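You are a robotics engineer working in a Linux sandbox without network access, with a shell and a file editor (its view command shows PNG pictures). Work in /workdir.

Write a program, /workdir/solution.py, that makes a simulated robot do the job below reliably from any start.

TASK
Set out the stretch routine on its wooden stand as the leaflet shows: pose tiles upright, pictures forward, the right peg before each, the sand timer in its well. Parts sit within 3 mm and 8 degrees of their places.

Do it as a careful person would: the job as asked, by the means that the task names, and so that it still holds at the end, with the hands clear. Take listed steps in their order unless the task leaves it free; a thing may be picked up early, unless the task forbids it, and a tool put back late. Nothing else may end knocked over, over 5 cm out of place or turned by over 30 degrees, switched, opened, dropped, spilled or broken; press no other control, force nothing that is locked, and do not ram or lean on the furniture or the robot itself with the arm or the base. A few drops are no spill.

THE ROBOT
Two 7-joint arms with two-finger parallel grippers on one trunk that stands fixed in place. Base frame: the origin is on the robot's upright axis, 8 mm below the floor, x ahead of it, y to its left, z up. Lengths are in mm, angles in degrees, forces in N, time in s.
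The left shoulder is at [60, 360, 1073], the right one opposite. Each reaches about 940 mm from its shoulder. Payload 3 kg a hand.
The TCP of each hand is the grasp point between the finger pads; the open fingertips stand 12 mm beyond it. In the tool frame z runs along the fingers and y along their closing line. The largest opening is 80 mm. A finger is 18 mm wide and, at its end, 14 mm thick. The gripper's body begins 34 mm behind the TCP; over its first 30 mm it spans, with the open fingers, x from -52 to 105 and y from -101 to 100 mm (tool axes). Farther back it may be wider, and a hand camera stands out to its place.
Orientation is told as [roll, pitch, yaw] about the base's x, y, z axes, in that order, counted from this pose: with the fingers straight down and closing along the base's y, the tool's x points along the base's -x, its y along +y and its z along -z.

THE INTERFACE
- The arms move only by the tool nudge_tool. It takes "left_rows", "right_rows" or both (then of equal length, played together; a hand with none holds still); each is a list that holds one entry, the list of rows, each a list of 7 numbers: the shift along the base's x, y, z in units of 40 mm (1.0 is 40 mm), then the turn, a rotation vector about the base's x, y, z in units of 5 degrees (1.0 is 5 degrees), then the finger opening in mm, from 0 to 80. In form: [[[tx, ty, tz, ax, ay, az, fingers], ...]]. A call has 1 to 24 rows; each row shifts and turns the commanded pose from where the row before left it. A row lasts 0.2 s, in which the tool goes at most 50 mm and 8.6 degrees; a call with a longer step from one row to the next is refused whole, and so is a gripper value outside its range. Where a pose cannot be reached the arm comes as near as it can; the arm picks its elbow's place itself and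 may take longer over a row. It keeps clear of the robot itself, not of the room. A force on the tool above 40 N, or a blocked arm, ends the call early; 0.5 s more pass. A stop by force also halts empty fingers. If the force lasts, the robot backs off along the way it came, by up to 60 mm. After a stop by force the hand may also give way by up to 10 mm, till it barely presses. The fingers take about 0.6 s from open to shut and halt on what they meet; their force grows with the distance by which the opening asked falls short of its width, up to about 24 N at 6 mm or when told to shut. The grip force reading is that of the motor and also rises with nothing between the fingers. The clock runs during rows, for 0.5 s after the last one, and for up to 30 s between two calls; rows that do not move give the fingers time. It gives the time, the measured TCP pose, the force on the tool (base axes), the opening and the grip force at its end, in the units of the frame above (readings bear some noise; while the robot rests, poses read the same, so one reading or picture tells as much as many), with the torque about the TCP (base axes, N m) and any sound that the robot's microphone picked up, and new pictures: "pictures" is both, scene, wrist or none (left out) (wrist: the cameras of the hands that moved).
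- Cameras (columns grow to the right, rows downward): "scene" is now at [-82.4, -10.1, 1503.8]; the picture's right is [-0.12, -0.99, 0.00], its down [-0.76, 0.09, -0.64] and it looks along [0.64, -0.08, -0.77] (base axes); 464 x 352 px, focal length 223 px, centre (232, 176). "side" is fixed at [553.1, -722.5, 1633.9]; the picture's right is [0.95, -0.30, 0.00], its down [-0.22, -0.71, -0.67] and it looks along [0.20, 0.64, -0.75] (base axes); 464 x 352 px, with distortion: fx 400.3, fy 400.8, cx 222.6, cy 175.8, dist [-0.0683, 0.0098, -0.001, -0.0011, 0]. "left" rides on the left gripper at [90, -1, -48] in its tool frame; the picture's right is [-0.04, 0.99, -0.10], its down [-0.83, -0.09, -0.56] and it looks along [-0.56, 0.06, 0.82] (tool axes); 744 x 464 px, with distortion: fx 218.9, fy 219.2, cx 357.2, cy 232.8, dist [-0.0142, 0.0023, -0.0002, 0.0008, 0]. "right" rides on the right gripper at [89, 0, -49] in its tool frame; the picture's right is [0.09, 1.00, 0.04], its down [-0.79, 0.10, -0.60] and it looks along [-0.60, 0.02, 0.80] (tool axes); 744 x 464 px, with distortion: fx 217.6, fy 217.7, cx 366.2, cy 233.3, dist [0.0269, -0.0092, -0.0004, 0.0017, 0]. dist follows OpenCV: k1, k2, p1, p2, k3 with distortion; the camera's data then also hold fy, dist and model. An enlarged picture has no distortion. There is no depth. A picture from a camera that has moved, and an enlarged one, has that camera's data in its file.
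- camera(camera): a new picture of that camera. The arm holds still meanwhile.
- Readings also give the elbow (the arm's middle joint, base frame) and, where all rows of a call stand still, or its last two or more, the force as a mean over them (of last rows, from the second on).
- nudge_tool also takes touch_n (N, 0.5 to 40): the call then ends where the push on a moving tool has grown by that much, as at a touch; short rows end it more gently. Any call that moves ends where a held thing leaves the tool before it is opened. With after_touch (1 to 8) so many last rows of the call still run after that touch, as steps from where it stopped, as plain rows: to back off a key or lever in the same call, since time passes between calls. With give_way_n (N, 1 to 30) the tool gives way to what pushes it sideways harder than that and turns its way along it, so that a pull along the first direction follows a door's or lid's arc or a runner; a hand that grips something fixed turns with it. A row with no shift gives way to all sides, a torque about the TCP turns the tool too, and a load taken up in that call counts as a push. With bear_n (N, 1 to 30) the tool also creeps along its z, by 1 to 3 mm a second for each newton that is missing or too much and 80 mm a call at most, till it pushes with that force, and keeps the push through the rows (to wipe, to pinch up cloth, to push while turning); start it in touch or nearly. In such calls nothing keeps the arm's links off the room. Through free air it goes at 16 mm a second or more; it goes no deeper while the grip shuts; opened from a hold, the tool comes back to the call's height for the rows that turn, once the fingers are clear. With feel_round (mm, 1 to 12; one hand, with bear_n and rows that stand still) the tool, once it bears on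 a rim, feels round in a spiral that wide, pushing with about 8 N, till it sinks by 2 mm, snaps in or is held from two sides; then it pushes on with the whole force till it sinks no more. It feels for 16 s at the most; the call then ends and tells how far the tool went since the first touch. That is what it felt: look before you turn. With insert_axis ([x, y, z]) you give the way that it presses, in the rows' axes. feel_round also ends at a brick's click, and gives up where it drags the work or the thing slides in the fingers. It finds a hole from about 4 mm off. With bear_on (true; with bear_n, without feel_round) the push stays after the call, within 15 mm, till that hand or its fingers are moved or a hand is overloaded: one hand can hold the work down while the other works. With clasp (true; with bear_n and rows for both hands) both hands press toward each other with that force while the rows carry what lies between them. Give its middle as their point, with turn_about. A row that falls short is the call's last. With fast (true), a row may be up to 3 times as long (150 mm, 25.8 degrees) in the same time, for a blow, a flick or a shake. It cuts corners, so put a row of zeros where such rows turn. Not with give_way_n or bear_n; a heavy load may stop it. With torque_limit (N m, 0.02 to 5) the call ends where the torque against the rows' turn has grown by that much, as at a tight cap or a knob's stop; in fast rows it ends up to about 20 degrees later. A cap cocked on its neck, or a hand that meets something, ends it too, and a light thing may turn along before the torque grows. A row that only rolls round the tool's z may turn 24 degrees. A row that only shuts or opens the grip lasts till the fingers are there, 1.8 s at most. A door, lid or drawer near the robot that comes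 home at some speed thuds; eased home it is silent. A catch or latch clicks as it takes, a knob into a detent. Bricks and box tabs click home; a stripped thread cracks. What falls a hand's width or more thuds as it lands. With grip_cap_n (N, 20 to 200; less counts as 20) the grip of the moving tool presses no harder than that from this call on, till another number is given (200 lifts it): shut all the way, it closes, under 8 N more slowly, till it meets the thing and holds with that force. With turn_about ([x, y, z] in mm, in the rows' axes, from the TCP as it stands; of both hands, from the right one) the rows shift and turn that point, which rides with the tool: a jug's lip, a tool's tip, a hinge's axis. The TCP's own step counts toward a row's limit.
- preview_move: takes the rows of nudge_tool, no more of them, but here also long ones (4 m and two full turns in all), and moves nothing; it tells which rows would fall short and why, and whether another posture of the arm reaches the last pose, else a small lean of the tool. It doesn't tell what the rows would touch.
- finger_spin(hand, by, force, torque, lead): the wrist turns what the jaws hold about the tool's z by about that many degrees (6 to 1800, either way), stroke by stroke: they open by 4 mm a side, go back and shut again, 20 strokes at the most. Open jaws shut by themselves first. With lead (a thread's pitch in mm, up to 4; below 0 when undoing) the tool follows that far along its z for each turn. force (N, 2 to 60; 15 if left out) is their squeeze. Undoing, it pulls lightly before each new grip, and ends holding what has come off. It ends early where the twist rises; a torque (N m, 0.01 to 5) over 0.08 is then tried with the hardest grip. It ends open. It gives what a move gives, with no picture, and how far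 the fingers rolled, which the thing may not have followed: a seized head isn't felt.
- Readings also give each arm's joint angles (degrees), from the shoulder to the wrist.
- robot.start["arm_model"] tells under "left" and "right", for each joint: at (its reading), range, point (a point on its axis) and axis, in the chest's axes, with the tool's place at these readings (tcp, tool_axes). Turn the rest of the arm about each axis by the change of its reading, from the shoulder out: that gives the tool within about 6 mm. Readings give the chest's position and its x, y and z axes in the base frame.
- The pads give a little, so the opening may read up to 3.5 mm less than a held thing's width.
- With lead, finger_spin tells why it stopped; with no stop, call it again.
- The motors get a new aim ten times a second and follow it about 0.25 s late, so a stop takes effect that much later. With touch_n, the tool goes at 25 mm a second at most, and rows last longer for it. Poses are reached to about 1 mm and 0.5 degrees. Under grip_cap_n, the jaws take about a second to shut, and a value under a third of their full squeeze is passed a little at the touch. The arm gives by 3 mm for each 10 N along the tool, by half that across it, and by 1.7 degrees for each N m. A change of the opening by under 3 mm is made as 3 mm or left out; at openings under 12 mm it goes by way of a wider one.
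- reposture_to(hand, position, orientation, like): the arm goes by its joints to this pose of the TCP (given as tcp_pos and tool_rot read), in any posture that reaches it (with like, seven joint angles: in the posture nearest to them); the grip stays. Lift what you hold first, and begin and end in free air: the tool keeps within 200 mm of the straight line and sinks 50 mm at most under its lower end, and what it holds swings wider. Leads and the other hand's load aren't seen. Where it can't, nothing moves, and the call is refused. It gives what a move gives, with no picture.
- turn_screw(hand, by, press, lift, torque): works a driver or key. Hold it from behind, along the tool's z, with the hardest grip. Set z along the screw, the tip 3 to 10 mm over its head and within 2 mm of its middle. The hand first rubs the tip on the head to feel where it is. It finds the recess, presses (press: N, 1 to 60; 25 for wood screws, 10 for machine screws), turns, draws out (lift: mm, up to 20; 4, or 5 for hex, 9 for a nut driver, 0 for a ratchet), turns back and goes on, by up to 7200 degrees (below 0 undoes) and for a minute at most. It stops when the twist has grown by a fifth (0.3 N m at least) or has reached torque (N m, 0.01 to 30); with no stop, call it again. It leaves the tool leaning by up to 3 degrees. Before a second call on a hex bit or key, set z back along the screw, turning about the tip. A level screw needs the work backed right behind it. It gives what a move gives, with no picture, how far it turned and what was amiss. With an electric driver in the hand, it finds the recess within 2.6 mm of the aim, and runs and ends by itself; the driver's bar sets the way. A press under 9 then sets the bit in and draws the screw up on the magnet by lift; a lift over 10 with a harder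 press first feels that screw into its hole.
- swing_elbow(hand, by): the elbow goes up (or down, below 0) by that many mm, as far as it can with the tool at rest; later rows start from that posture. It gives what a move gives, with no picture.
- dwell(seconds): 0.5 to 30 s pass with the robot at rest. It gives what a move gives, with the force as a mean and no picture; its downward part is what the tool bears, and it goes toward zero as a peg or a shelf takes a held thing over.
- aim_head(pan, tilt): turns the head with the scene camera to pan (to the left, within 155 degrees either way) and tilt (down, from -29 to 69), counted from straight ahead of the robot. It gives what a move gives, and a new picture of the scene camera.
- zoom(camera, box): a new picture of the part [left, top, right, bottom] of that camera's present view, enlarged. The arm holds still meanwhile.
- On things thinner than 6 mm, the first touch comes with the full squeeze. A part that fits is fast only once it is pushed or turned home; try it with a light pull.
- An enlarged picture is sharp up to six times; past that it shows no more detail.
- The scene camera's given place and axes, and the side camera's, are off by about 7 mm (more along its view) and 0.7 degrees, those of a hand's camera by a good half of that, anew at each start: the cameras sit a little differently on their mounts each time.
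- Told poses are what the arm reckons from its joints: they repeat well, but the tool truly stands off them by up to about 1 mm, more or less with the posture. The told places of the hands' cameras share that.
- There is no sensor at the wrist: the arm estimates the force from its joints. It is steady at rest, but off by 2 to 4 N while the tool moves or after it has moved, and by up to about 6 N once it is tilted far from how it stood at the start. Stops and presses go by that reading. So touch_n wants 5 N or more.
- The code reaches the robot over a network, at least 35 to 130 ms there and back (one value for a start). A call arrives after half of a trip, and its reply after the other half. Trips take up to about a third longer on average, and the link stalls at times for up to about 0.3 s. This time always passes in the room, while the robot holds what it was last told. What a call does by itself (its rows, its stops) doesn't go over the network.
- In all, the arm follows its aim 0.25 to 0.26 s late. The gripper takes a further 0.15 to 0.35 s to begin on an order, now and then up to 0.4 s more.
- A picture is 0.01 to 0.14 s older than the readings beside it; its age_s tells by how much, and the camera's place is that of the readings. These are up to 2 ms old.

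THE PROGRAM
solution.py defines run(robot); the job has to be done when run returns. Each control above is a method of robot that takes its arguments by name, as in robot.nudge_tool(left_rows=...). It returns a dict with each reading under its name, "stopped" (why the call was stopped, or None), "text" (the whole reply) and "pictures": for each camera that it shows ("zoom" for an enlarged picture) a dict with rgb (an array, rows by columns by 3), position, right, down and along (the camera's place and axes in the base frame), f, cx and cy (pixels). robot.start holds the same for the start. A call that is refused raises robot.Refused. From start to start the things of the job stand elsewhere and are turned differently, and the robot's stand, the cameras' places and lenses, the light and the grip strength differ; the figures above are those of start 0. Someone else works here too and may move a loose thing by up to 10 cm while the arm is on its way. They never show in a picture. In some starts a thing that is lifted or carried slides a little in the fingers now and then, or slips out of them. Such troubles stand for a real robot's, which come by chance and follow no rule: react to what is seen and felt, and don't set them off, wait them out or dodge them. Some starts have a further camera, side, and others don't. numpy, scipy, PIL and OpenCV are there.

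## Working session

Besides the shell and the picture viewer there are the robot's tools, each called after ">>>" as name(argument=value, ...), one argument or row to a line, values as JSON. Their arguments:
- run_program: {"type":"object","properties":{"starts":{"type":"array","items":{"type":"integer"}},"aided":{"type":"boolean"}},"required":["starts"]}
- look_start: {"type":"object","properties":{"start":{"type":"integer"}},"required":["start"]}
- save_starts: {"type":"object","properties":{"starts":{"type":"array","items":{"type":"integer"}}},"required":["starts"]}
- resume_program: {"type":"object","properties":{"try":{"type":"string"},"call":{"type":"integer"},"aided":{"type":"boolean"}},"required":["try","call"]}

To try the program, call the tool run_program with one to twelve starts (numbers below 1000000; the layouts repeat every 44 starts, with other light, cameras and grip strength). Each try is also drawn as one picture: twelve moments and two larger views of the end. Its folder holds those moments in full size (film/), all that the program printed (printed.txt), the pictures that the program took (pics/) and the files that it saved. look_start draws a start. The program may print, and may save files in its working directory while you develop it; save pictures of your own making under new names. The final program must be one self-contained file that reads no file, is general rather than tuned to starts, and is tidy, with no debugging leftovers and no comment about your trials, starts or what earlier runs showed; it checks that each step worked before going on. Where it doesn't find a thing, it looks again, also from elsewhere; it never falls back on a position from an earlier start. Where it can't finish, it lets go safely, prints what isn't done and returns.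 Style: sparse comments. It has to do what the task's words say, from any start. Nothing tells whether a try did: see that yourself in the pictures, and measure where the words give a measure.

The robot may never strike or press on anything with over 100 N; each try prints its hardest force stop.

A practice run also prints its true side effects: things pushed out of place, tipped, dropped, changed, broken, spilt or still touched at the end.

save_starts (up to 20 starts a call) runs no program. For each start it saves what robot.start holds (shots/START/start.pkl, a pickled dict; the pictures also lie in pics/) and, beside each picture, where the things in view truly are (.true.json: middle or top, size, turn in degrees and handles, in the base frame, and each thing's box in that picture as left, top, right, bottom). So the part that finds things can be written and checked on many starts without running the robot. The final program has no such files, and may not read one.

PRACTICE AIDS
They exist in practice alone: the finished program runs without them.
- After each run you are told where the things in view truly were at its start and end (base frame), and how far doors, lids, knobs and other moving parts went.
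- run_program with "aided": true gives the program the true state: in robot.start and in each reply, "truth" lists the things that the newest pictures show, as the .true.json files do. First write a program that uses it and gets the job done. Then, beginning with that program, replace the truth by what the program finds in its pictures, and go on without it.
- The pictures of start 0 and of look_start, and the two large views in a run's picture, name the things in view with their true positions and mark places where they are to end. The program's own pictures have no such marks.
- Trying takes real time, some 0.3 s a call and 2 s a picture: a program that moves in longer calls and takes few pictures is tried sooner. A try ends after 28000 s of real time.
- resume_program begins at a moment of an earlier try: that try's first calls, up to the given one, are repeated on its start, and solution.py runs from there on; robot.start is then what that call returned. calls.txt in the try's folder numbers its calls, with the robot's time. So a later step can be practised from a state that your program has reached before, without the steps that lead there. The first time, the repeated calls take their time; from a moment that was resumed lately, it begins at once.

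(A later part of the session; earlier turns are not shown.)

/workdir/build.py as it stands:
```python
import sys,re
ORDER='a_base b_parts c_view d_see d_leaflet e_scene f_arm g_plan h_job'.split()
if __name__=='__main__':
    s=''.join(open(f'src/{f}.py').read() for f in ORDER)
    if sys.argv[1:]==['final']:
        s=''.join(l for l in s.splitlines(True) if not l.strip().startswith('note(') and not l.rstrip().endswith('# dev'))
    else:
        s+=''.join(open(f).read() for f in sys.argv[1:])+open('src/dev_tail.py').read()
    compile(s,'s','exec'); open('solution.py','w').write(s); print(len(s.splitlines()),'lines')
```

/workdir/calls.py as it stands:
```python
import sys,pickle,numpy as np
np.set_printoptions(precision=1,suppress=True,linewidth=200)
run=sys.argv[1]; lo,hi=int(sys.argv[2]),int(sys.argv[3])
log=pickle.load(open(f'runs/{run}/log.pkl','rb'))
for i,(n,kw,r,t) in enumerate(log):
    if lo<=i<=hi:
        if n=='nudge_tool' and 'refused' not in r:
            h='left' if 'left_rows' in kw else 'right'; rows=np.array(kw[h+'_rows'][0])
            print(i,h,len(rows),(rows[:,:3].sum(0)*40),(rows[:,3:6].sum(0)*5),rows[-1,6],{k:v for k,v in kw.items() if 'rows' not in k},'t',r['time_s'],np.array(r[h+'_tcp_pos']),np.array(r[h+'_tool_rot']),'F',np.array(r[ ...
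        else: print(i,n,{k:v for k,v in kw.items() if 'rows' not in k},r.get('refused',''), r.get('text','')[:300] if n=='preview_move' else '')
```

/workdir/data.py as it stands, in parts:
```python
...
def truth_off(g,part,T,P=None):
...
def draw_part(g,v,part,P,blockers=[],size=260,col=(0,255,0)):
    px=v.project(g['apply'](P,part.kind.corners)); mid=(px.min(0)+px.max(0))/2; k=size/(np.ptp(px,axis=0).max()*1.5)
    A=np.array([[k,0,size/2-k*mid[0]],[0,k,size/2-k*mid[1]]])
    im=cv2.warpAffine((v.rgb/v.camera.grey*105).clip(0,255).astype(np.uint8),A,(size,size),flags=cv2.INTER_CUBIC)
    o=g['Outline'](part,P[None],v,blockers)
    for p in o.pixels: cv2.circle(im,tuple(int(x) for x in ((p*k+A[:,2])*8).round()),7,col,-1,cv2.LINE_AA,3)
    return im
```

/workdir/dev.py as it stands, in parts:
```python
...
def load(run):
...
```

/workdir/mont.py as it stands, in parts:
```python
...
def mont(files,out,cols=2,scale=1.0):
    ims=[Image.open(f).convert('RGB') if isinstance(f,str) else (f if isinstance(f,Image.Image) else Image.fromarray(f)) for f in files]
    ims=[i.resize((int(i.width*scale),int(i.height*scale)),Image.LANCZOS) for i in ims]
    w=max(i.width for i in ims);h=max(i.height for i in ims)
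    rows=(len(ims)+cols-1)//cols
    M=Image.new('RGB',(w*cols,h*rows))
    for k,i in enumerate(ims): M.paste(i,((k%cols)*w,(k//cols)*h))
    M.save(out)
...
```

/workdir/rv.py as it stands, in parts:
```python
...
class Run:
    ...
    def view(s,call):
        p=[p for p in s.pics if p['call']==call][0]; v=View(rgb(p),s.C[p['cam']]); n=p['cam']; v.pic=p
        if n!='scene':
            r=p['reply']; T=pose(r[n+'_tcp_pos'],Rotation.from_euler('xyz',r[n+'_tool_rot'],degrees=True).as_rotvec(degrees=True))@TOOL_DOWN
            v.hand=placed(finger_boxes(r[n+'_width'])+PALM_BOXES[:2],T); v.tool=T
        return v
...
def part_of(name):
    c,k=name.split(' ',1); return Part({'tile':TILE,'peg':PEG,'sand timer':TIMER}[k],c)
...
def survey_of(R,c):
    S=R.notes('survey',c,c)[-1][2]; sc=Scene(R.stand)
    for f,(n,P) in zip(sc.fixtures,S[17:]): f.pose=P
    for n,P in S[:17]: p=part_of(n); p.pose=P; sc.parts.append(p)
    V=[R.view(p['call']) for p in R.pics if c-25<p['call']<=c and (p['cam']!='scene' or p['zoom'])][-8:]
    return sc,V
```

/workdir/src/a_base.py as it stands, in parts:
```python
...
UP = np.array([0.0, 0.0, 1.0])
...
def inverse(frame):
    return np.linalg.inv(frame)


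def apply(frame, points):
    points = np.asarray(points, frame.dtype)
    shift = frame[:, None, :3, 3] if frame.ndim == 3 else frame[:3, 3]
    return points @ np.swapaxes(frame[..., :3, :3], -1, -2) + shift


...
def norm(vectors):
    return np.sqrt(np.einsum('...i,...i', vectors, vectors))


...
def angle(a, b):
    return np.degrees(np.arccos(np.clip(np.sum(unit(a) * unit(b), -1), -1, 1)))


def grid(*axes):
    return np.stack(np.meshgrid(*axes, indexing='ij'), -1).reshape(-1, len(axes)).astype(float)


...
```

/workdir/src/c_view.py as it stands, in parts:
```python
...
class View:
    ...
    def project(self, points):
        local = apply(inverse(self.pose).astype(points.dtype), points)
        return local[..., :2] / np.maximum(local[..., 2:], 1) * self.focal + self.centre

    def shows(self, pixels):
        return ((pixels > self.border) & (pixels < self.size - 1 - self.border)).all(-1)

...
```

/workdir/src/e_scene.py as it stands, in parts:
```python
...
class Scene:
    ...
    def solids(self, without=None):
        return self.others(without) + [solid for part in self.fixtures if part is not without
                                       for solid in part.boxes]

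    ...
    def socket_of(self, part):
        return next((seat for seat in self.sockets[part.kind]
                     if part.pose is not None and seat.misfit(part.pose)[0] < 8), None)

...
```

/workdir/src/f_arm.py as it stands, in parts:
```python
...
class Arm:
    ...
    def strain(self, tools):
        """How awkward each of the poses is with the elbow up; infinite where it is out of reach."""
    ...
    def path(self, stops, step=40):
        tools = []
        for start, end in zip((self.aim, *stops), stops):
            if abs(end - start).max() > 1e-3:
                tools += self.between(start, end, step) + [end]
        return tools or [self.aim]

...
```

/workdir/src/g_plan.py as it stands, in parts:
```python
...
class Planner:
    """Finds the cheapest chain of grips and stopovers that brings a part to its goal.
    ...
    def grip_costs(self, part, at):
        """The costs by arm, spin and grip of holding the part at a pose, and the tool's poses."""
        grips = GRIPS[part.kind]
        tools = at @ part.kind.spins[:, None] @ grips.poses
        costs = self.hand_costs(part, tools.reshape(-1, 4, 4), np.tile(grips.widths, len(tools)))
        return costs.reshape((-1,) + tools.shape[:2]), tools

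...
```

>>> run_program(
  starts=[0,2,7,8,13,18],
  aided=true,
)

```text
start 0: the program ran to its end; ended at 863 s after 501 calls; force stops 0; side effects: none; picture: runs/013_start0/film.png
truly, at the start (base frame, mm): cobra pose tile middle [714.0, 132.0, 856.0], turned -96.0 degrees; left twist pose tile middle [838.0, 119.0, 856.0], turned 84.0 degrees; right twist pose tile middle [776.0, 126.0, 856.0], turned 84.0 degrees; half plank pose tile middle [722.0, -375.0, 856.0], turned 84.0 degrees; child pose tile middle [784.0, -382.0, 856.0], turned 84.0 degrees; down dog pose tile middle [574.0, -362.0, 853.0], turned 91.0 degrees; tall kneeling pose tile middle [661.0, -369.0, 856.0], turned -96.0 degrees; side bend pose tile middle [653.0, 139.0, 856.0], turned 85.0 degrees; breath peg middle [625.0, -6.0, 838.0], turned -96.0 degrees; breath peg middle [616.0, -89.0, 838.0], turned -96.0 degrees; breath peg middle [603.0, -215.0, 838.0], turned -96.0 degrees; breath peg middle [669.0, 56.0, 823.0], turned 119.0 degrees; breath peg middle [607.0, -173.0, 838.0], turned 174.0 degrees; breath peg middle [616.0, -305.0, 834.0], turned 172.0 degrees; breath peg middle [621.0, -48.0, 838.0], turned -96.0 degrees; breath peg middle [612.0, -131.0, 838.0], turned 99.0 degrees
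truly, at the end (base frame, mm): cobra pose tile middle [835.0, 11.0, 889.0], turned -96.0 degrees; left twist pose tile middle [827.0, -61.0, 889.0], turned -96.0 degrees; right twist pose tile middle [819.0, -135.0, 889.0], turned -96.0 degrees; half plank pose tile middle [811.0, -209.0, 889.0], turned -96.0 degrees; child pose tile middle [772.0, 19.0, 861.0], turned -96.0 degrees; down dog pose tile middle [764.0, -55.0, 861.0], turned -96.0 degrees; tall kneeling pose tile middle [756.0, -129.0, 861.0], turned -97.0 degrees; side bend pose tile middle [748.0, -202.0, 861.0], turned -96.0 degrees; breath peg middle [803.0, 15.0, 872.0], turned -98.0 degrees; breath peg middle [795.0, -58.0, 872.0], turned -98.0 degrees; breath peg middle [724.0, -125.0, 844.0], turned -97.0 degrees; breath peg middle [739.0, 22.0, 844.0], turned -21.0 degrees; breath peg middle [780.0, -205.0, 872.0], turned -168.0 degrees; breath peg middle [716.0, -199.0, 844.0], turned 118.0 degrees; breath peg middle [788.0, -131.0, 872.0], turned -95.0 degrees; breath peg middle [732.0, -52.0, 844.0], turned 89.0 degrees
the blue tile has slipped out of the fingers
real 986 in calls 845 cpu 88

start 2: the program ran to its end; ended at 677 s after 432 calls; force stops 0; side effects: none; picture: runs/013_start2/film.png
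truly, at the start (base frame, mm): cobra pose tile middle [812.0, 250.0, 845.0], turned -86.0 degrees; left twist pose tile middle [725.0, -262.0, 845.0], turned -86.0 degrees; right twist pose tile middle [787.0, -257.0, 845.0], turned 94.0 degrees; half plank pose tile middle [849.0, -253.0, 845.0], turned -86.0 degrees; child pose tile middle [688.0, 241.0, 845.0], turned -86.0 degrees; down dog pose tile middle [626.0, 236.0, 845.0], turned -86.0 degrees; tall kneeling pose tile middle [750.0, 245.0, 845.0], turned -86.0 degrees; side bend pose tile middle [663.0, -266.0, 845.0], turned 94.0 degrees; breath peg middle [625.0, 89.0, 827.0], turned 167.0 degrees; breath peg middle [637.0, -79.0, 827.0], turned -138.0 degrees; breath peg middle [640.0, -121.0, 827.0], turned -86.0 degrees; breath peg middle [605.0, 176.0, 823.0], turned 134.0 degrees; breath peg middle [644.0, -163.0, 827.0], turned 5.0 degrees; breath peg middle [631.0, 5.0, 827.0], turned -66.0 degrees; breath peg middle [634.0, -37.0, 827.0], turned -152.0 degrees; breath peg middle [628.0, 47.0, 827.0], turned 116.0 degrees
truly, at the end (base frame, mm): cobra pose tile middle [828.0, 144.0, 878.0], turned -86.0 degrees; left twist pose tile middle [834.0, 70.0, 878.0], turned -85.0 degrees; right twist pose tile middle [839.0, -3.0, 878.0], turned -85.0 degrees; half plank pose tile middle [845.0, -77.0, 878.0], turned -86.0 degrees; child pose tile middle [764.0, 139.0, 850.0], turned -86.0 degrees; down dog pose tile middle [770.0, 65.0, 850.0], turned -86.0 degrees; tall kneeling pose tile middle [776.0, -8.0, 850.0], turned -85.0 degrees; side bend pose tile middle [781.0, -82.0, 850.0], turned -86.0 degrees; breath peg middle [749.0, -85.0, 833.0], turned 180.0 degrees; breath peg middle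 [744.0, -11.0, 833.0], turned -139.0 degrees; breath peg middle [802.0, 68.0, 861.0], turned -85.0 degrees; breath peg middle [813.0, -80.0, 861.0], turned 140.0 degrees; breath peg middle [732.0, 137.0, 833.0], turned 2.0 degrees; breath peg middle [738.0, 63.0, 833.0], turned -68.0 degrees; breath peg middle [807.0, -6.0, 861.0], turned -152.0 degrees; breath peg middle [796.0, 141.0, 861.0], turned 115.0 degrees
truly, parts that move: middle bench drawer slides from 0 (shut) to 360 (open) mm: 0 at the start, 0 to 0 on the way, 0 at the end
real 779 in calls 692 cpu 42

start 7: the program ran to its end; ended at 837 s after 518 calls; force stops 0; side effects: none; picture: runs/013_start7/film.png
truly, at the start (base frame, mm): cobra pose tile middle [732.0, -188.0, 856.0], turned 91.0 degrees; left twist pose tile middle [794.0, -187.0, 856.0], turned -89.0 degrees; right twist pose tile middle [856.0, -186.0, 856.0], turned 91.0 degrees; half plank pose tile middle [639.0, 313.0, 853.0], turned 91.0 degrees; child pose tile middle [849.0, 318.0, 856.0], turned -89.0 degrees; down dog pose tile middle [670.0, -188.0, 856.0], turned -89.0 degrees; tall kneeling pose tile middle [725.0, 316.0, 856.0], turned 91.0 degrees; side bend pose tile middle [787.0, 317.0, 856.0], turned -89.0 degrees; breath peg middle [655.0, 42.0, 838.0], turned -32.0 degrees; breath peg middle [653.0, 168.0, 838.0], turned 179.0 degrees; breath peg middle [656.0, -83.0, 838.0], turned -134.0 degrees; breath peg middle [639.0, 247.0, 834.0], turned 64.0 degrees; breath peg middle [656.0, -42.0, 838.0], turned 169.0 degrees; breath peg middle [654.0, 126.0, 838.0], turned -22.0 degrees; breath peg middle [655.0, 0.0, 838.0], turned 45.0 degrees; breath peg middle [654.0, 84.0,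 838.0], turned 149.0 degrees
truly, at the end (base frame, mm): cobra pose tile middle [860.0, 211.0, 889.0], turned -90.0 degrees; left twist pose tile middle [861.0, 138.0, 889.0], turned -90.0 degrees; right twist pose tile middle [853.0, -202.0, 834.0], turned 44.0 degrees; half plank pose tile middle [862.0, -11.0, 889.0], turned -90.0 degrees; child pose tile middle [796.0, 210.0, 861.0], turned -89.0 degrees; down dog pose tile middle [797.0, 137.0, 861.0], turned -89.0 degrees; tall kneeling pose tile middle [797.0, 62.0, 861.0], turned -89.0 degrees; side bend pose tile middle [799.0, -11.0, 861.0], turned -89.0 degrees; breath peg middle [827.0, 211.0, 872.0], turned -33.0 degrees; breath peg middle [765.0, 62.0, 844.0], turned 179.0 degrees; breath peg middle [829.0, 137.0, 872.0], turned -136.0 degrees; breath peg middle [764.0, 210.0, 844.0], turned 124.0 degrees; breath peg middle [830.0, -11.0, 872.0], turned 165.0 degrees; breath peg middle [764.0, 136.0, 844.0], turned -34.0 degrees; breath peg middle [829.0, 63.0, 872.0], turned 43.0 degrees; breath peg middle [766.0, -12.0, 844.0], turned 163.0 degrees
the yellow tile has slipped out of the fingers
not done: the yellow tile is not in its place
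real 948 in calls 811 cpu 90

start 8: the program ran to its end; ended at 784 s after 512 calls; force stops 0; side effects: none; picture: runs/013_start8/film.png
truly, at the start (base frame, mm): cobra pose tile middle [764.0, -303.0, 842.0], turned -96.0 degrees; left twist pose tile middle [878.0, 192.0, 842.0], turned -96.0 degrees; right twist pose tile middle [887.0, -316.0, 842.0], turned -96.0 degrees; half plank pose tile middle [754.0, 205.0, 842.0], turned -96.0 degrees; child pose tile middle [826.0, -309.0, 842.0], turned -96.0 degrees; down dog pose tile middle [939.0, 186.0, 842.0], turned -96.0 degrees; tall kneeling pose tile middle [816.0, 198.0, 842.0], turned -96.0 degrees; side bend pose tile middle [702.0, -297.0, 842.0], turned -96.0 degrees; breath peg middle [727.0, 60.0, 824.0], turned -96.0 degrees; breath peg middle [719.0, -24.0, 824.0], turned -96.0 degrees; breath peg middle [706.0, -149.0, 824.0], turned -96.0 degrees; breath peg middle [772.0, 118.0, 820.0], turned 2.0 degrees; breath peg middle [710.0, -107.0, 824.0], turned -96.0 degrees; breath peg middle [701.0, -191.0, 824.0], turned -96.0 degrees; breath peg middle [723.0, 18.0, 824.0], turned -96.0 degrees; breath peg middle [714.0, -66.0, 824.0], turned -96.0 degrees
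truly, at the end (base frame, mm): cobra pose tile middle [933.0, 78.0, 875.0], turned -96.0 degrees; left twist pose tile middle [926.0, 4.0, 875.0], turned -96.0 degrees; right twist pose tile middle [918.0, -69.0, 875.0], turned -96.0 degrees; half plank pose tile middle [911.0, -142.0, 875.0], turned -96.0 degrees; child pose tile middle [870.0, 85.0, 847.0], turned -96.0 degrees; down dog pose tile middle [863.0, 11.0, 847.0], turned -96.0 degrees; tall kneeling pose tile middle [855.0, -63.0, 847.0], turned -96.0 degrees; side bend pose tile middle [848.0, -136.0, 847.0], turned -95.0 degrees; breath peg middle [831.0, 14.0, 830.0], turned -98.0 degrees; breath peg middle [887.0, -66.0, 858.0], turned -96.0 degrees; breath peg middle [894.0, 7.0, 858.0], turned -96.0 degrees; breath peg middle [838.0, 87.0, 830.0], turned -14.0 degrees; breath peg middle [879.0, -139.0, 858.0], turned -81.0 degrees; breath peg middle [815.0, -133.0, 830.0], turned -82.0 degrees; breath peg middle [823.0, -59.0, 830.0], turned -95.0 degrees; breath peg middle [902.0, 81.0, 858.0], turned -98.0 degrees
real 889 in calls 797 cpu 49

start 13: the program ran to its end; ended at 1188 s after 703 calls; force stops 0; side effects: none; picture: runs/013_start13/film.png
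truly, at the start (base frame, mm): cobra pose tile middle [763.0, 329.0, 851.0], turned -89.0 degrees; left twist pose tile middle [712.0, -176.0, 851.0], turned 91.0 degrees; right twist pose tile middle [825.0, 331.0, 851.0], turned 91.0 degrees; half plank pose tile middle [836.0, -173.0, 851.0], turned -89.0 degrees; child pose tile middle [678.0, 334.0, 848.0], turned -91.0 degrees; down dog pose tile middle [774.0, -174.0, 851.0], turned 91.0 degrees; tall kneeling pose tile middle [887.0, 332.0, 851.0], turned -89.0 degrees; side bend pose tile middle [898.0, -172.0, 851.0], turned 91.0 degrees; breath peg middle [692.0, 181.0, 833.0], turned -89.0 degrees; breath peg middle [698.0, -71.0, 833.0], turned 13.0 degrees; breath peg middle [696.0, 13.0, 833.0], turned 11.0 degrees; breath peg middle [693.0, 263.0, 829.0], turned 46.0 degrees; breath peg middle [697.0, -29.0, 833.0], turned -93.0 degrees; breath peg middle [693.0, 139.0, 833.0], turned 161.0 degrees; breath peg middle [694.0, 97.0, 833.0], turned 44.0 degrees; breath peg middle [733.0, 61.0, 819.0], turned 91.0 degrees
truly, at the end (base frame, mm): cobra pose tile middle [899.0, 225.0, 884.0], turned -89.0 degrees; left twist pose tile middle [900.0, 152.0, 884.0], turned -88.0 degrees; right twist pose tile middle [1017.0, 27.0, 807.0], turned -134.0 degrees; half plank pose tile middle [904.0, 3.0, 884.0], turned -89.0 degrees; child pose tile middle [834.0, 224.0, 856.0], turned -89.0 degrees; down dog pose tile middle [836.0, 150.0, 856.0], turned -89.0 degrees; tall kneeling pose tile middle [838.0, 76.0, 856.0], turned -90.0 degrees; side bend pose tile middle [839.0, 2.0, 856.0], turned -89.0 degrees; breath peg middle [804.0, 149.0, 839.0], turned -107.0 degrees; breath peg middle [869.0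, 77.0, 867.0], turned 13.0 degrees; breath peg middle [868.0, 151.0, 867.0], turned 12.0 degrees; breath peg middle [802.0, 223.0, 839.0], turned -120.0 degrees; breath peg middle [871.0, 3.0, 867.0], turned -92.0 degrees; breath peg middle [866.0, 224.0, 867.0], turned 145.0 degrees; breath peg middle [805.0, 76.0, 839.0], turned 31.0 degrees; breath peg middle [807.0, 1.0, 839.0], turned 1.0 degrees
the yellow tile has slipped out of the fingers
the yellow tile has slipped out of the fingers
the yellow tile has slipped out of the fingers
not done: the yellow tile is not in its place
real 1313 in calls 1106 cpu 155

start 18: the program ran to its end; ended at 1106 s after 677 calls; force stops 0; side effects: none; picture: runs/013_start18/film.png
truly, at the start (base frame, mm): cobra pose tile middle [820.0, -184.0, 845.0], turned 96.0 degrees; left twist pose tile middle [943.0, -171.0, 845.0], turned 96.0 degrees; right twist pose tile middle [704.0, 310.0, 845.0], turned 96.0 degrees; half plank pose tile middle [758.0, -191.0, 845.0], turned 96.0 degrees; child pose tile middle [765.0, 317.0, 845.0], turned -84.0 degrees; down dog pose tile middle [889.0, 330.0, 845.0], turned 96.0 degrees; tall kneeling pose tile middle [827.0, 324.0, 845.0], turned -84.0 degrees; side bend pose tile middle [881.0, -177.0, 845.0], turned 96.0 degrees; breath peg middle [703.0, 205.0, 827.0], turned 2.0 degrees; breath peg middle [717.0, 79.0, 827.0], turned 58.0 degrees; breath peg middle [708.0, 163.0, 827.0], turned -153.0 degrees; breath peg middle [730.0, -46.0, 827.0], turned -66.0 degrees; breath peg middle [721.0, 38.0, 827.0], turned -122.0 degrees; breath peg middle [766.0, -119.0, 813.0], turned -129.0 degrees; breath peg middle [726.0, -4.0, 827.0], turned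 28.0 degrees; breath peg middle [712.0, 121.0, 827.0], turned -149.0 degrees
truly, at the end (base frame, mm): cobra pose tile middle [908.0, 223.0, 878.0], turned -84.0 degrees; left twist pose tile middle [915.0, 150.0, 878.0], turned -84.0 degrees; right twist pose tile middle [923.0, 77.0, 878.0], turned -84.0 degrees; half plank pose tile middle [930.0, 2.0, 878.0], turned -85.0 degrees; child pose tile middle [844.0, 217.0, 850.0], turned -84.0 degrees; down dog pose tile middle [852.0, 144.0, 850.0], turned -84.0 degrees; tall kneeling pose tile middle [859.0, 70.0, 850.0], turned -84.0 degrees; side bend pose tile middle [866.0, -4.0, 850.0], turned -84.0 degrees; breath peg middle [820.0, 141.0, 833.0], turned -16.0 degrees; breath peg middle [891.0, 73.0, 861.0], turned 56.0 degrees; breath peg middle [827.0, 67.0, 833.0], turned -155.0 degrees; breath peg middle [813.0, 214.0, 833.0], turned -67.0 degrees; breath peg middle [898.0, 0.0, 861.0], turned -106.0 degrees; breath peg middle [835.0, -7.0, 833.0], turned 38.0 degrees; breath peg middle [883.0, 147.0, 861.0], turned 26.0 degrees; breath peg middle [876.0, 220.0, 861.0], turned -150.0 degrees
real 1220 in calls 1119 cpu 60
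```

```bash
cd /workdir && cat > summ.py <<'EOF'
import sys
from rv import *
def summ(run,everything=False):
    R=Run(run); print('==',run); line=''
    def out(l):
        if everything or any(k in l for k in('SLIDE','ERR','FAIL','!','UNREACH','missing [\'','PECK','slid')): print(l)
    for n in R.N:
        t=n[1]
        if t=='move':
            out(line); lean=angle(n[6][:3,2],-UP)
            line=f'{n[0]} {n[2]} c{n[3]:.1f} {n[4][0]} w{n[5]} l{lean:.0f} ->{n[7].split()[1]}'
        if t=='gripped': line+=f' g({n[3]:.0f},{n[4]:.1f})'
        if t=='hold':
            v=[p for p in R.pics if p['call']<=n[0] and not p['zoom']][-1]; T=v['reply'].get('truth')
            if norm(n[4][[0,2]])>2.1: line+=f' SLIDE@{n[0]}{n[4].round(1)}'
            if T:
                off,tt=truth_off(globals(),part_of(n[2]),T,n[3])
                if off is not None and 2.2<norm(off)<28: line+=f' ERR@{n[0]}{off.round(1)}'
        if t=='lower': line+=f' {"PECK" if n[2] or n[3] else ""}{n[4]:.0f}'
        if t=='put': line+=' ok' if n[3] else ' FAIL'
        if t=='slid': line+=f' slid {n[2]:.0f} short {n[3]:.1f} F{n[4]}'
        if t=='unreachable': line+=' UNREACH'
        if t=='trouble': line+=f' !{n[0]} {n[2]}'
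        if t=='survey': line+=f' [survey {n[0]} missing {[a for a,P in n[2] if P is None]}]'
    out(line)
for r in sys.argv[1:]:
    if r!='all': summ(r,'all' in sys.argv)
EOF
OMP_NUM_THREADS=1 python summ.py 013_start0 013_start2 013_start7 013_start8 013_start13 013_start18
```

```text
== 013_start0
167 blue tile c1.7 r w52 l20 ->stand g(0,51.7) !177 the blue tile has slipped out of the fingers [survey 198 missing []]
198 yellow tile c3.0 r w52 l0 ->stand g(-0,51.9) ERR@210[ 1.5 -1.7 -0.3] -0 ok
254 grey tile c1.7 r w52 l0 ->stand g(0,51.5) SLIDE@267[-1.  0.  3.] -1 ok
314 white peg c1.0 r w14 l30 ->stand g(0,13.3) ERR@332[ 1.5 -1.9  0. ] -0 ok
397 red peg c1.5 r w14 l20 ->stand g(0,13.3) ERR@413[ 1.3 -2.1 -0.4] -1 ok
457 black peg c3.1 r w14 l25 ->stand g(1,12.9) ERR@477[ 2.2 -1.8 -0.3] -1 ok [survey 501 missing []]
== 013_start2
== 013_start7
67 pink tile c1.0 l w52 l30 ->stand g(0,51.9) SLIDE@79[-5.  0.  7.] -1 ok
121 yellow tile c4.0 r w52 l20 ->rack g(-1,51.9) FAIL !133 the yellow tile has slipped out of the fingers [survey 150 missing []]
== 013_start8
54 purple tile c3.2 l w52 l20 ->stand g(-0,51.1) SLIDE@64[-2.  0.  1.] ERR@64[-2.  -0.1 -2.2] ERR@66[-1.8 -0.1 -2.2] -2 ok
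86 white sand timer c1.0 r w26 l30 ->stand g(0,25.7) 0 ok g(-1,51.9) slid -20 short 2.3 F[ 4.2 -2.9  1.1] [survey 139 missing []]
245 teal tile c3.1 r w52 l60 ->stand g(0,51.1) SLIDE@255[-14.   0.   8.] ERR@255[  0.2   0.5 -16.1] ERR@257[ -0.    0.4 -17.1] -2 ok
440 red peg c1.1 r w14 l38 ->stand g(1,12.9) 0 ok g(1,51.1) slid 19 short 3.0 F[-13.2  -1.1   1.4] [survey 493 missing []] [survey 512 missing []]
== 013_start13
127 yellow tile c2.1 l w52 l39 ->stand g(-0,51.3) FAIL !140 the yellow tile has slipped out of the fingers [survey 160 missing []]
414 yellow tile c6.3 l w8 l60 ->rack g(0,7.9) FAIL !425 the yellow tile has slipped out of the fingers [survey 444 missing []]
498 yellow tile c2.4 l w52 l39 ->stand g(-1,51.9) SLIDE@513[10.  0. 13.] FAIL !515 the yellow tile has slipped out of the fingers [survey 536 missing []]
== 013_start18
68 white sand timer c1.0 r w26 l30 ->stand g(-0,25.7) -0 ok g(-0,51.9) slid -28 short 2.4 F[6.1 1.4 0.7] [survey 121 missing []]
156 pink tile c1.8 l w52 l30 ->stand g(1,51.5) SLIDE@169[-2.  0.  2.] ERR@169[-0.6  0.2 -2.5] ERR@171[-0.8  0.2 -3.2] -0 ok
215 green tile c2.5 l w52 l60 ->stand g(-0,51.5) SLIDE@227[-8.  0.  4.] ERR@227[-0.2  0.  -9.7] ERR@229[-0.7  0.6 -9.3] -2 ok
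591 red peg c2.8 r w14 l55 ->stand g(-1,12.9) SLIDE@603[-2.  0.  1.] ERR@603[-0.4  0.5 -2.7] ERR@606[-1.1  0.1 -2. ] -2 ok
610 white sand timer c1.0 r w26 l30 ->stand g(-0,25.7) 0 ok g(-0,51.5) slid 26 short 3.1 F[-10.9   1.2   0.7] [survey 656 missing []] [survey 677 missing []]
```

```bash
cd /workdir && python calls.py 013_start0 172 178; echo; python calls.py 013_start7 126 134; echo; python calls.py 013_start13 134 141; echo; python calls.py 013_start13 420 426; echo; python calls.py 013_start13 506 516; python - <<'EOF'
import pickle
for run,c in (('013_start0',177),('013_start7',132),('013_start13',139)):
    log=pickle.load(open(f'/workdir/runs/{run}/log.pkl','rb')); r=log[c][2]; print(r['stopped'],'|',[l for l in r['text'].splitlines() if 'sound' in l or 'hear' in l], list(r))
EOF
```

```text
172 right 4 [-0.3  0.6 -8. ] [-0.  -0.1  0.9] 68.0 {} t 329.8 [ 575.7 -361.   906.9] [ 0.1 20.   1.2] F [ 0.9 -0.1  0.9] w 68.0  
173 right 4 [ 0.4 -1.1  0.4] [-0.1 -0.1  0.3] 68.0 {} t 331.2 [ 576.7 -362.5  907.8] [ 0.1 20.   1.7] F [ 0.8 -0.4  1.5] w 68.0  
174 right 9 [ -0.2   0.1 -23.3] [-0. -0. -0.] 68.0 {'touch_n': 8} t 333.7 [ 576.  -362.8  884.6] [ 0.1 19.6  1.7] F [0.6 0.7 2.1] w 68.0  
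175 right 2 [0.  0.  0.5] [-0.  0.  0.] 44.0 {} t 335.7 [ 576.  -362.8  884.7] [ 0.  19.6  1.7] F [0.6 0.8 2. ] w 51.7  
176 camera {'camera': 'right'}  
177 right 6 [ 0.  0. 22.] [-0.  0.  0.] 44.0 {} t 337.7 [ 576.  -363.   906.9] [ 0.  19.6  1.7] F [ 1.3 -0.1 -0.5] w 41.7 stopped in row 6 (right hand): the held thing left the tool; the comma 
178 right 24 [165.7  63.2  43.9] [  3.1 -31.4 118.8] 44.0 {} t 343.2 [ 741.3 -299.6  951.1] [-11.3   9.7 121.2] F [-0.5 -0.1 -0.5] w 44.7  

126 camera {'camera': 'right'}  
127 right 4 [ 0.5 -0.  -8.2] [-0.  -0.  -0.4] 68.0 {} t 240.9 [ 854.2 -184.2  911.4] [   0.    19.9 -179. ] F [ 1.7 -0.6  1.8] w 68.0  
128 right 10 [ -0.   -0.3 -30.2] [ 0.  -0.  -0.1] 68.0 {'touch_n': 8} t 243.4 [ 854.  -184.5  880.6] [   0.    19.9 -179. ] F [ 0.6 -1.1  1.7] w 68.0  
129 right 2 [0. 0. 0.] [ 0. -0.  0.] 44.0 {} t 245.3 [ 853.9 -184.6  881. ] [   0.    20.2 -179.4] F [ 1.  -0.5  0.6] w 51.9  
130 camera {'camera': 'right'}  
131 right 6 [ 0.  0. 22.] [-0.  0. -0.] 44.0 {} t 247.1 [ 854.4 -184.7  903.3] [   0.    20.2 -179.4] F [ 0.8 -0.5  0.1] w 51.9  
132 right 24 [-85.1  -1.7   8. ] [  12.7   28.2 -123.6] 44.0 {} t 250.4 [ 812.7 -185.9  911.9] [ -5.6   3.3 119.1] F [ 0.1 -1.1  0. ] w 42.0 stopped in row 15 (right hand): the held thing left the tool; the comm 
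133 right 4 [ 0.  0. 12.] [-0.  0.  0.] 44.0 {} t 251.7 [ 812.4 -185.8  924.4] [ -5.6   3.3 119.1] F [-0.1 -0.4  1.5] w 45.1  
134 right 13 [ 57.9 112.3  43.4] [-18.6 -23.6  58. ] 44.0 {} t 254.8 [871.  -73.2 966.8] [   0.1   30.  -179.3] F [ 0.8 -0.4 -0.5] w 45.1  

134 left 9 [ -0.1   0.1 -23.4] [ 0. -0.  0.] 68.0 {'touch_n': 8} t 247.5 [704.  327.1 882.8] [-0.1 39.1  0.9] F [ 1.1 -0.7  0.6] w 68.0  
135 left 2 [0. 0. 0.] [-0.  0.  0.] 44.0 {} t 249.5 [704.  327.2 882.9] [-0.1 39.   0.9] F [ 1.2 -0.8  0.5] w 51.3  
136 camera {'camera': 'left'}  
137 left 6 [ 0.  0. 22.] [0. 0. 0.] 44.0 {} t 251.4 [704.3 327.2 904.5] [-0.1 39.   0.9] F [ 0.5 -0.2 -1.3] w 51.3  
138 left 4 [-0.8  0.3  0.7] [ 0.1 -0.   0.1] 44.0 {} t 252.8 [702.9 328.  906.1] [-0.1 38.6  1.4] F [-0.2 -1.9 -1.5] w 51.3  
139 left 24 [ 115.7 -148.3   56. ] [-26.8 -46.7 -99.9] 44.0 {} t 254.6 [714.7 311.8 961.9] [ -7.3  33.6 -12.1] F [ 0.6 -0.3 -0.7] w 44.2 stopped in row 7 (left hand): the held thing left the tool; the comman 
140 left 4 [ 0.  0. 12.] [-0. -0.  0.] 44.0 {} t 255.9 [714.8 312.2 974.4] [ -7.3  33.5 -12.1] F [ 0.2 -0.1 -0.7] w 44.2  
141 left 24 [150.5 -72.   -8.7] [ -19.2  -50.6 -126.8] 44.0 {} t 261.3 [864.  238.5 964.9] [   9.8   13.2 -141.6] F [-1.  -0.3 -0.5] w 44.2  

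420 left 10 [ -0.2   0.2 -27.6] [-0.  -0.1  0. ] 24.0 {'touch_n': 8} t 707.8 [644.2 247.1 846.8] [ -0.6  60.  -98.3] F [-1.6  1.2  1.8] w 24.0  
421 left 2 [0.  0.  0.1] [-0.  0.  0.] 0.0 {} t 709.2 [644.3 247.2 846.8] [  0.1  60.  -97.6] F [-1.1  0.8  2.5] w 7.9  
422 camera {'camera': 'left'}  
423 left 6 [ 0.  0. 22.] [ 0. -0.  0.] 0.0 {} t 711.0 [644.3 247.  868.6] [  0.   60.  -97.6] F [-1.8  0.4  0.7] w 6.8  
424 left 19 [  68.9 -405.6   72. ] [-90.1   5.2   5.5] 0.0 {} t 714.3 [689.2 -18.8 940.9] [  3.2   1.  -91.9] F [-1.4 -0.7  0. ] w 0.0 stopped in row 14 (left hand): the held thing left the tool; the comma 
425 left 4 [ 0.  0. 12.] [-0.  0. -0.] 0.0 {} t 715.6 [689.8 -18.9 953. ] [  3.2   1.  -91.9] F [ 0.  -1.4 -0.6] w 0.0  
426 left 17 [217. 239.  10.] [ 24.4 -25.6 -82.7] 0.0 {} t 719.6 [906.6 221.5 963.2] [  -0.2   30.1 -178.7] F [-2.6 -1.4  1.6] w 0.0  

506 camera {'camera': 'left'}  
507 left 4 [ 0.3  0.4 -7.8] [-0.1 -0.   0.1] 68.0 {} t 861.8 [ 710.6 -176.1  906.7] [  0.3 -38.8   0.9] F [-2.3  0.   1.3] w 68.2  
508 left 9 [  0.2   0.1 -23.6] [-0.1 -0.1  0. ] 68.0 {'touch_n': 8} t 864.2 [ 711.5 -175.8  882.3] [  0.3 -38.8   0.9] F [-2.7 -2.2  1. ] w 68.2  
509 left 2 [0. 0. 0.] [0. 0. 0.] 44.0 {} t 865.5 [ 711.5 -175.8  882.4] [  0.3 -38.8   0.9] F [-2.9 -2.2  1.2] w 51.9  
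510 camera {'camera': 'left'}  
511 left 6 [ 0.  0. 22.] [ 0. -0. -0.] 44.0 {} t 867.4 [ 711.3 -176.1  904.9] [  0.3 -38.8   0.9] F [-1.4 -0.3 -0.4] w 50.8  
512 left 16 [188.5 253.4 104. ] [ 0.2  0.1 -0.1] 44.0 {} t 871.2 [ 899.7   77.6 1008.2] [  0.2 -38.8   0.9] F [-3.1 -1.6  1.3] w 50.8  
513 camera {'camera': 'left'}  
514 left 6 [ -0.6  -0.2 -55.3] [ 0.  -0.  -0.1] 44.0 {} t 873.0 [899.   76.6 957.4] [  0.2 -38.9   1. ] F [-1.  -1.7  2.1] w 42.0 stopped in row 5 (left hand): the held thing left the tool; the comman 
515 left 4 [ 0.  0. 12.] [-0.  0. -0.] 44.0 {} t 874.4 [898.9  76.7 969.5] [  0.2 -38.9   1. ] F [-1.5 -1.8  0.7] w 45.1  
516 left 24 [  7.2 141.2  -6.4] [  99.8   11.  -145.5] 44.0 {} t 879.7 [906.3 216.9 962.9] [   1.7   29.9 -175.7] F [-1.1 -1.7  1.9] w 45.1  
stopped in row 6 (right hand): the held thing left the tool; the commanded pose is now the measured one | [] ['stopped', 'text', 'time_s', 'left_tcp_pos', 'left_tool_rot', 'left_force', 'left_torque', 'left_width', 'left_finger_force', 'left_joint angles', 'left_elbow', 'right_tcp_pos', 'right_tool_rot', 'right_force', 'right_torque', 'right_width', 'right_finger_force', 'right_joint angles', 'right_elbow', "right joints allow a turn about the tool's z of", 'chest position', 'chest axes', 'head pan, tilt', 'stopped in row 6 (right hand)', 'truth', 'pictures']
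stopped in row 15 (right hand): the held thing left the tool; the commanded pose is now the measured one | [] ['stopped', 'text', 'time_s', 'left_tcp_pos', 'left_tool_rot', 'left_force', 'left_torque', 'left_width', 'left_finger_force', 'left_joint angles', 'left_elbow', 'right_tcp_pos', 'right_tool_rot', 'right_force', 'right_torque', 'right_width', 'right_finger_force', 'right_joint angles', 'right_elbow', "right joints allow a turn about the tool's z of", 'chest position', 'chest axes', 'head pan, tilt', 'stopped in row 15 (right hand)', 'truth', 'pictures']
stopped in row 7 (left hand): the held thing left the tool; the commanded pose is now the measured one | [] ['stopped', 'text', 'time_s', 'left_tcp_pos', 'left_tool_rot', 'left_force', 'left_torque', 'left_width', 'left_finger_force', 'left_joint angles', 'left_elbow', 'right_tcp_pos', 'right_tool_rot', 'right_force', 'right_torque', 'right_width', 'right_finger_force', 'right_joint angles', 'right_elbow', "left joints allow a turn about the tool's z of", 'chest position', 'chest axes', 'head pan, tilt', 'stopped in row 7 (left hand)', 'truth', 'pictures']
```

```bash
cd /workdir && cat > tr.py <<'EOF'
import sys,pickle,numpy as np
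np.set_printoptions(precision=1,suppress=True,linewidth=200)
run,lo,hi,name,h=sys.argv[1],int(sys.argv[2]),int(sys.argv[3]),sys.argv[4],sys.argv[5]
log=pickle.load(open(f'runs/{run}/log.pkl','rb'))
for i in range(lo,hi+1):
    n,kw,r,t=log[i]
    for t in r.get('truth') or []:
        if t['name'].startswith(name) and h+'_tcp_pos' in r: print(i,n,r.get('time_s'),np.array(t['centre']),np.array(t['centre'])-r[h+'_tcp_pos'],t['yaw'],t['tilt'],r[h+'_width'],r[h+'_finger_force'])
EOF
python tr.py 013_start0 175 180 down right; echo; python tr.py 013_start7 129 136 'right tw' right; echo; python tr.py 013_start7 75 84 cobra left; echo;  python tr.py 013_start13 135 143 'right tw' left; echo; python tr.py 013_start13 421 428 'right tw' left; echo; python tr.py 013_start13 509 518 'right tw' left
```

```text
175 nudge_tool 335.7 [ 574. -362.  853.] [ -2.    0.8 -31.7] 91.0 0 51.7 24.0
177 nudge_tool 337.7 [ 574. -363.  853.] [ -2.    0.  -53.9] 92.0 0 41.7 0.1
178 nudge_tool 343.2 [ 574. -363.  853.] [-167.3  -63.4  -98.1] 92.0 0 44.7 0.1
179 nudge_tool 345.8 [ 574. -363.  853.] [-238.   -91.6 -114.7] 92.0 0 44.7 0.1
180 nudge_tool 347.3 [ 574. -363.  853.] [-239.6  -91.  -113.1] 92.0 0 44.7 0.0

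129 nudge_tool 245.3 [ 855. -185.  856.] [  1.1  -0.4 -25. ] 90.0 0 51.9 22.9
131 nudge_tool 247.1 [ 856. -185.  878.] [  1.6  -0.3 -25.3] 90.0 0 51.9 23.2
132 nudge_tool 250.4 [ 853. -202.  834.] [ 40.3 -16.1 -77.9] 44.0 90 42.0 0.0
133 nudge_tool 251.7 [ 853. -202.  834.] [ 40.6 -16.2 -90.4] 44.0 90 45.1 0.1
134 nudge_tool 254.8 [ 853. -202.  834.] [ -18.  -128.8 -132.8] 44.0 90 45.1 0.0
136 nudge_tool 256.9 [ 853. -202.  834.] [ 133.5 -206.7 -133.8] 44.0 90 45.1 0.1

75 nudge_tool 154.3 [798. -11. 861.] [  1.9   0.9 -25.8] -89.0 0 51.9 23.0
77 nudge_tool 156.2 [798. -11. 875.] [  2.    0.3 -33.6] -89.0 0 51.7 22.1
78 nudge_tool 159.1 [859. 212. 923.] [  2.    0.2 -33.7] -89.0 0 51.5 22.4
80 nudge_tool 160.7 [861. 211. 913.] [  1.9   0.3 -33.3] -90.0 0 51.5 21.9
82 nudge_tool 162.2 [860. 211. 912.] [  1.1   0.3 -33.8] -90.0 0 51.5 21.8
83 nudge_tool 164.6 [860. 211. 889.] [  1.5   0.4 -33.9] -89.0 0 51.5 21.3
84 nudge_tool 166.0 [860. 211. 889.] [  1.4   0.3 -34.4] -89.0 0 58.5 0.0

135 nudge_tool 249.5 [702. 327. 851.] [ -2.   -0.2 -31.9] 91.0 0 51.3 29.3
137 nudge_tool 251.4 [702. 327. 873.] [ -2.3  -0.2 -31.5] 91.0 0 51.3 29.9
138 nudge_tool 252.8 [701. 328. 875.] [ -1.9   0.  -31.1] 92.0 0 51.3 29.7
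139 nudge_tool 254.6 [652. 266. 835.] [ -62.7  -45.8 -126.9] 148.0 93 44.2 0.0
140 nudge_tool 255.9 [646. 270. 829.] [ -68.8  -42.2 -145.4] -8.0 90 44.2 0.1
141 nudge_tool 261.3 [646. 270. 829.] [-218.    31.5 -135.9] -98.0 90 44.2 0.0
142 nudge_tool 263.4 [646. 270. 829.] [-259.1   50.8 -132.9] -98.0 90 44.2 0.0
143 nudge_tool 264.8 [646. 270. 829.] [-260.7   49.7 -134.3] -98.0 90 44.2 0.0

421 nudge_tool 709.2 [648. 270. 829.] [  3.7  22.8 -17.8] 19.0 90 7.9 30.3
423 nudge_tool 711.0 [646. 263. 829.] [  1.7  16.  -39.6] 172.0 90 6.8 29.0
424 nudge_tool 714.3 [691.  -1. 834.] [   1.8   17.8 -106.9] -166.0 90 0.0 23.7
425 nudge_tool 715.6 [691.  -1. 834.] [   1.2   17.9 -119. ] -166.0 90 0.0 23.0
426 nudge_tool 719.6 [691.  -1. 834.] [-215.6 -222.5 -129.2] -166.0 90 0.0 23.2
427 nudge_tool 721.0 [691.  -1. 834.] [-215.6 -220.6 -129. ] -166.0 90 0.0 23.4

509 nudge_tool 865.5 [ 712. -175.  851.] [  0.5   0.8 -31.4] -89.0 0 51.9 30.3
511 nudge_tool 867.4 [ 712. -176.  857.] [  0.7   0.1 -47.9] -89.0 0 50.8 26.5
512 nudge_tool 871.2 [900.  78. 960.] [  0.3   0.4 -48.2] -89.0 0 50.8 26.5
514 nudge_tool 873.0 [1017.   27.  809.] [ 118.   -49.6 -148.4] -135.0 91 42.0 0.0
515 nudge_tool 874.4 [1017.   27.  807.] [ 118.1  -49.7 -162.5] -134.0 90 45.1 0.2
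516 nudge_tool 879.7 [1017.   27.  807.] [ 110.7 -189.9 -155.9] -134.0 90 45.1 0.1
517 nudge_tool 880.7 [1017.   27.  807.] [ 110.7 -192.2 -155.9] -134.0 90 45.1 0.0
```

```bash
cd /workdir && cat > tmp/t12.py <<'EOF'
import sys; sys.path.insert(0,'.')
from rv import *
run,call,name=sys.argv[1],int(sys.argv[2]),sys.argv[3]
R=Run(run); sc,V=survey_of(R,call)
class Rb: start=R.log[0][2]
arms=[Arm(Rb,n) for n in('left','right')]; pl=Planner(sc,arms,[])
ims=[]
for p in sc.parts:
    if str(p)==name and not sc.socket_of(p):
        print((inverse(sc.mat.pose)@p.pose).round(2))
        c,t=pl.grip_costs(p,p.pose); print(np.isfinite(c).sum(),c.min())
        t=t.reshape(-1,4,4); print('reach',[np.isfinite(a.strain(t[t[:,2,2]<0])).sum() for a in arms])
        ims+=[draw_part(globals(),v,p,p.pose,sc.solids(p)) for v in V if v.shows(v.project(apply(p.pose,p.kind.heart)))]
mont(ims,'tmp/a.png',4)
EOF
OMP_NUM_THREADS=1 python tmp/t12.py 013_start7 150 'yellow tile'; python -c "import mujoco" ; python -c "import numba"; which gcc cc g++
```

```text
[[   0.     -0.73    0.69   65.37]
 [  -0.     -0.69   -0.73 -242.17]
 [   1.     -0.     -0.     16.  ]
 [   0.      0.      0.      1.  ]]
0 inf
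reach [np.int64(0), np.int64(7)]Traceback (most recent call last):
  File "<string>", line 1, in <module>
    import numba
ModuleNotFoundError: No module named 'numba'
which: no gcc in (/usr/local/sbin:/usr/local/bin:/usr/sbin:/usr/bin:/sbin:/bin)
which: no cc in (/usr/local/sbin:/usr/local/bin:/usr/sbin:/usr/bin:/sbin:/bin)
which: no g++ in (/usr/local/sbin:/usr/local/bin:/usr/sbin:/usr/bin:/sbin:/bin)
```

View /workdir/tmp/a.png

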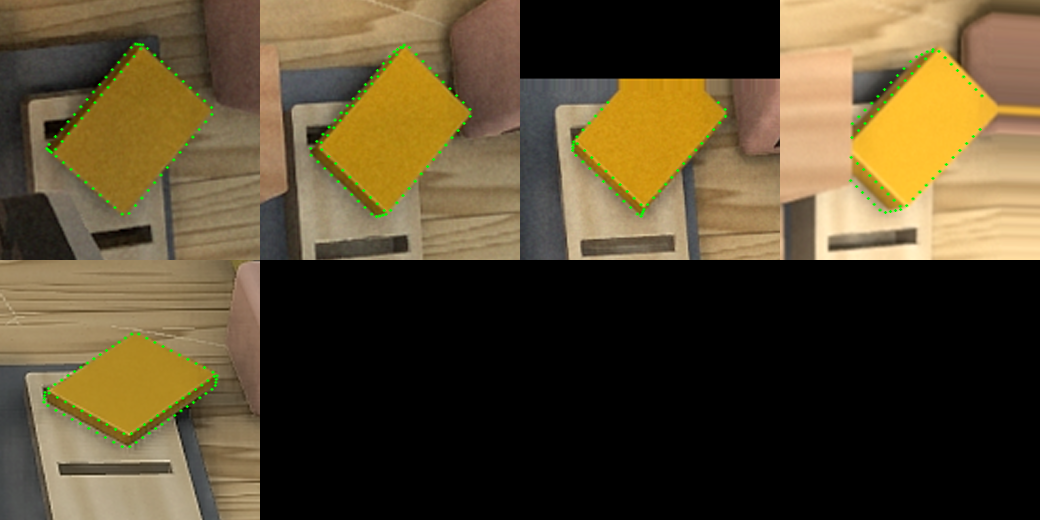

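```bash
cd /workdir && python -c "import mujoco; print(mujoco.__version__)"
```

```text
3.10.0
```

```bash
cd /workdir && cat > tmp/t13.py <<'EOF'
import sys; sys.path.insert(0,'.')
from rv import *
ims=[]
for run in sys.argv[1:]:
    R=Run(run); p=[p for p in R.pics if p['cam']=='scene' and not p['zoom']][1]; v=R.view(p['call'])
    px=v.project(apply(R.stand,grid((-230,420),(-520,520),(0,)))); lo,hi=px.min(0).clip(0).astype(int),px.max(0).astype(int)
    ims.append(cv2.resize(v.rgb[max(lo[1]-40,0):hi[1],lo[0]:hi[0]].astype(np.uint8),(800,330),interpolation=cv2.INTER_CUBIC))
mont(ims,'tmp/a.png',2)
EOF
OMP_NUM_THREADS=1 python tmp/t13.py 013_start0 013_start2 013_start7 013_start8 013_start13 013_start18; cat tmp/t_clut.py
```

```text
import sys; sys.path.insert(0,'.')
from data import *
from truth import things
src(globals(),'a_base','b_parts','c_view','d_see','e_scene')
ims=[]
for s in range(20):
    if s<10:
        log,V,S,M=dataset(globals(),s); v=V[0]
    else:
        v=View(pickle.load(open(f'shots/{s}/start.pkl','rb'))['pictures']['scene'],Camera(None,'scene'))
        q,z,*_=kit_from_truth(things(s)); S=level(*q[:2],z,np.degrees(q[2]))
    im=draw_boxes(globals(),v,placed([box((0,240),(305,520),(72,73)),box((240,241),(-520,520),(0,1)),box((0,240),(-520,-305),(56,57))],S),k=2)
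    c=(v.project(apply(S,np.array([150.,0,50])))*2).astype(int)
    ims.append(np.pad(im,((300,300),(300,300),(0,0)))[c[1]+300-125:c[1]+300+105,c[0]+300-290:c[0]+300+290])
mont(ims,'tmp/a.png',4,.85)
```

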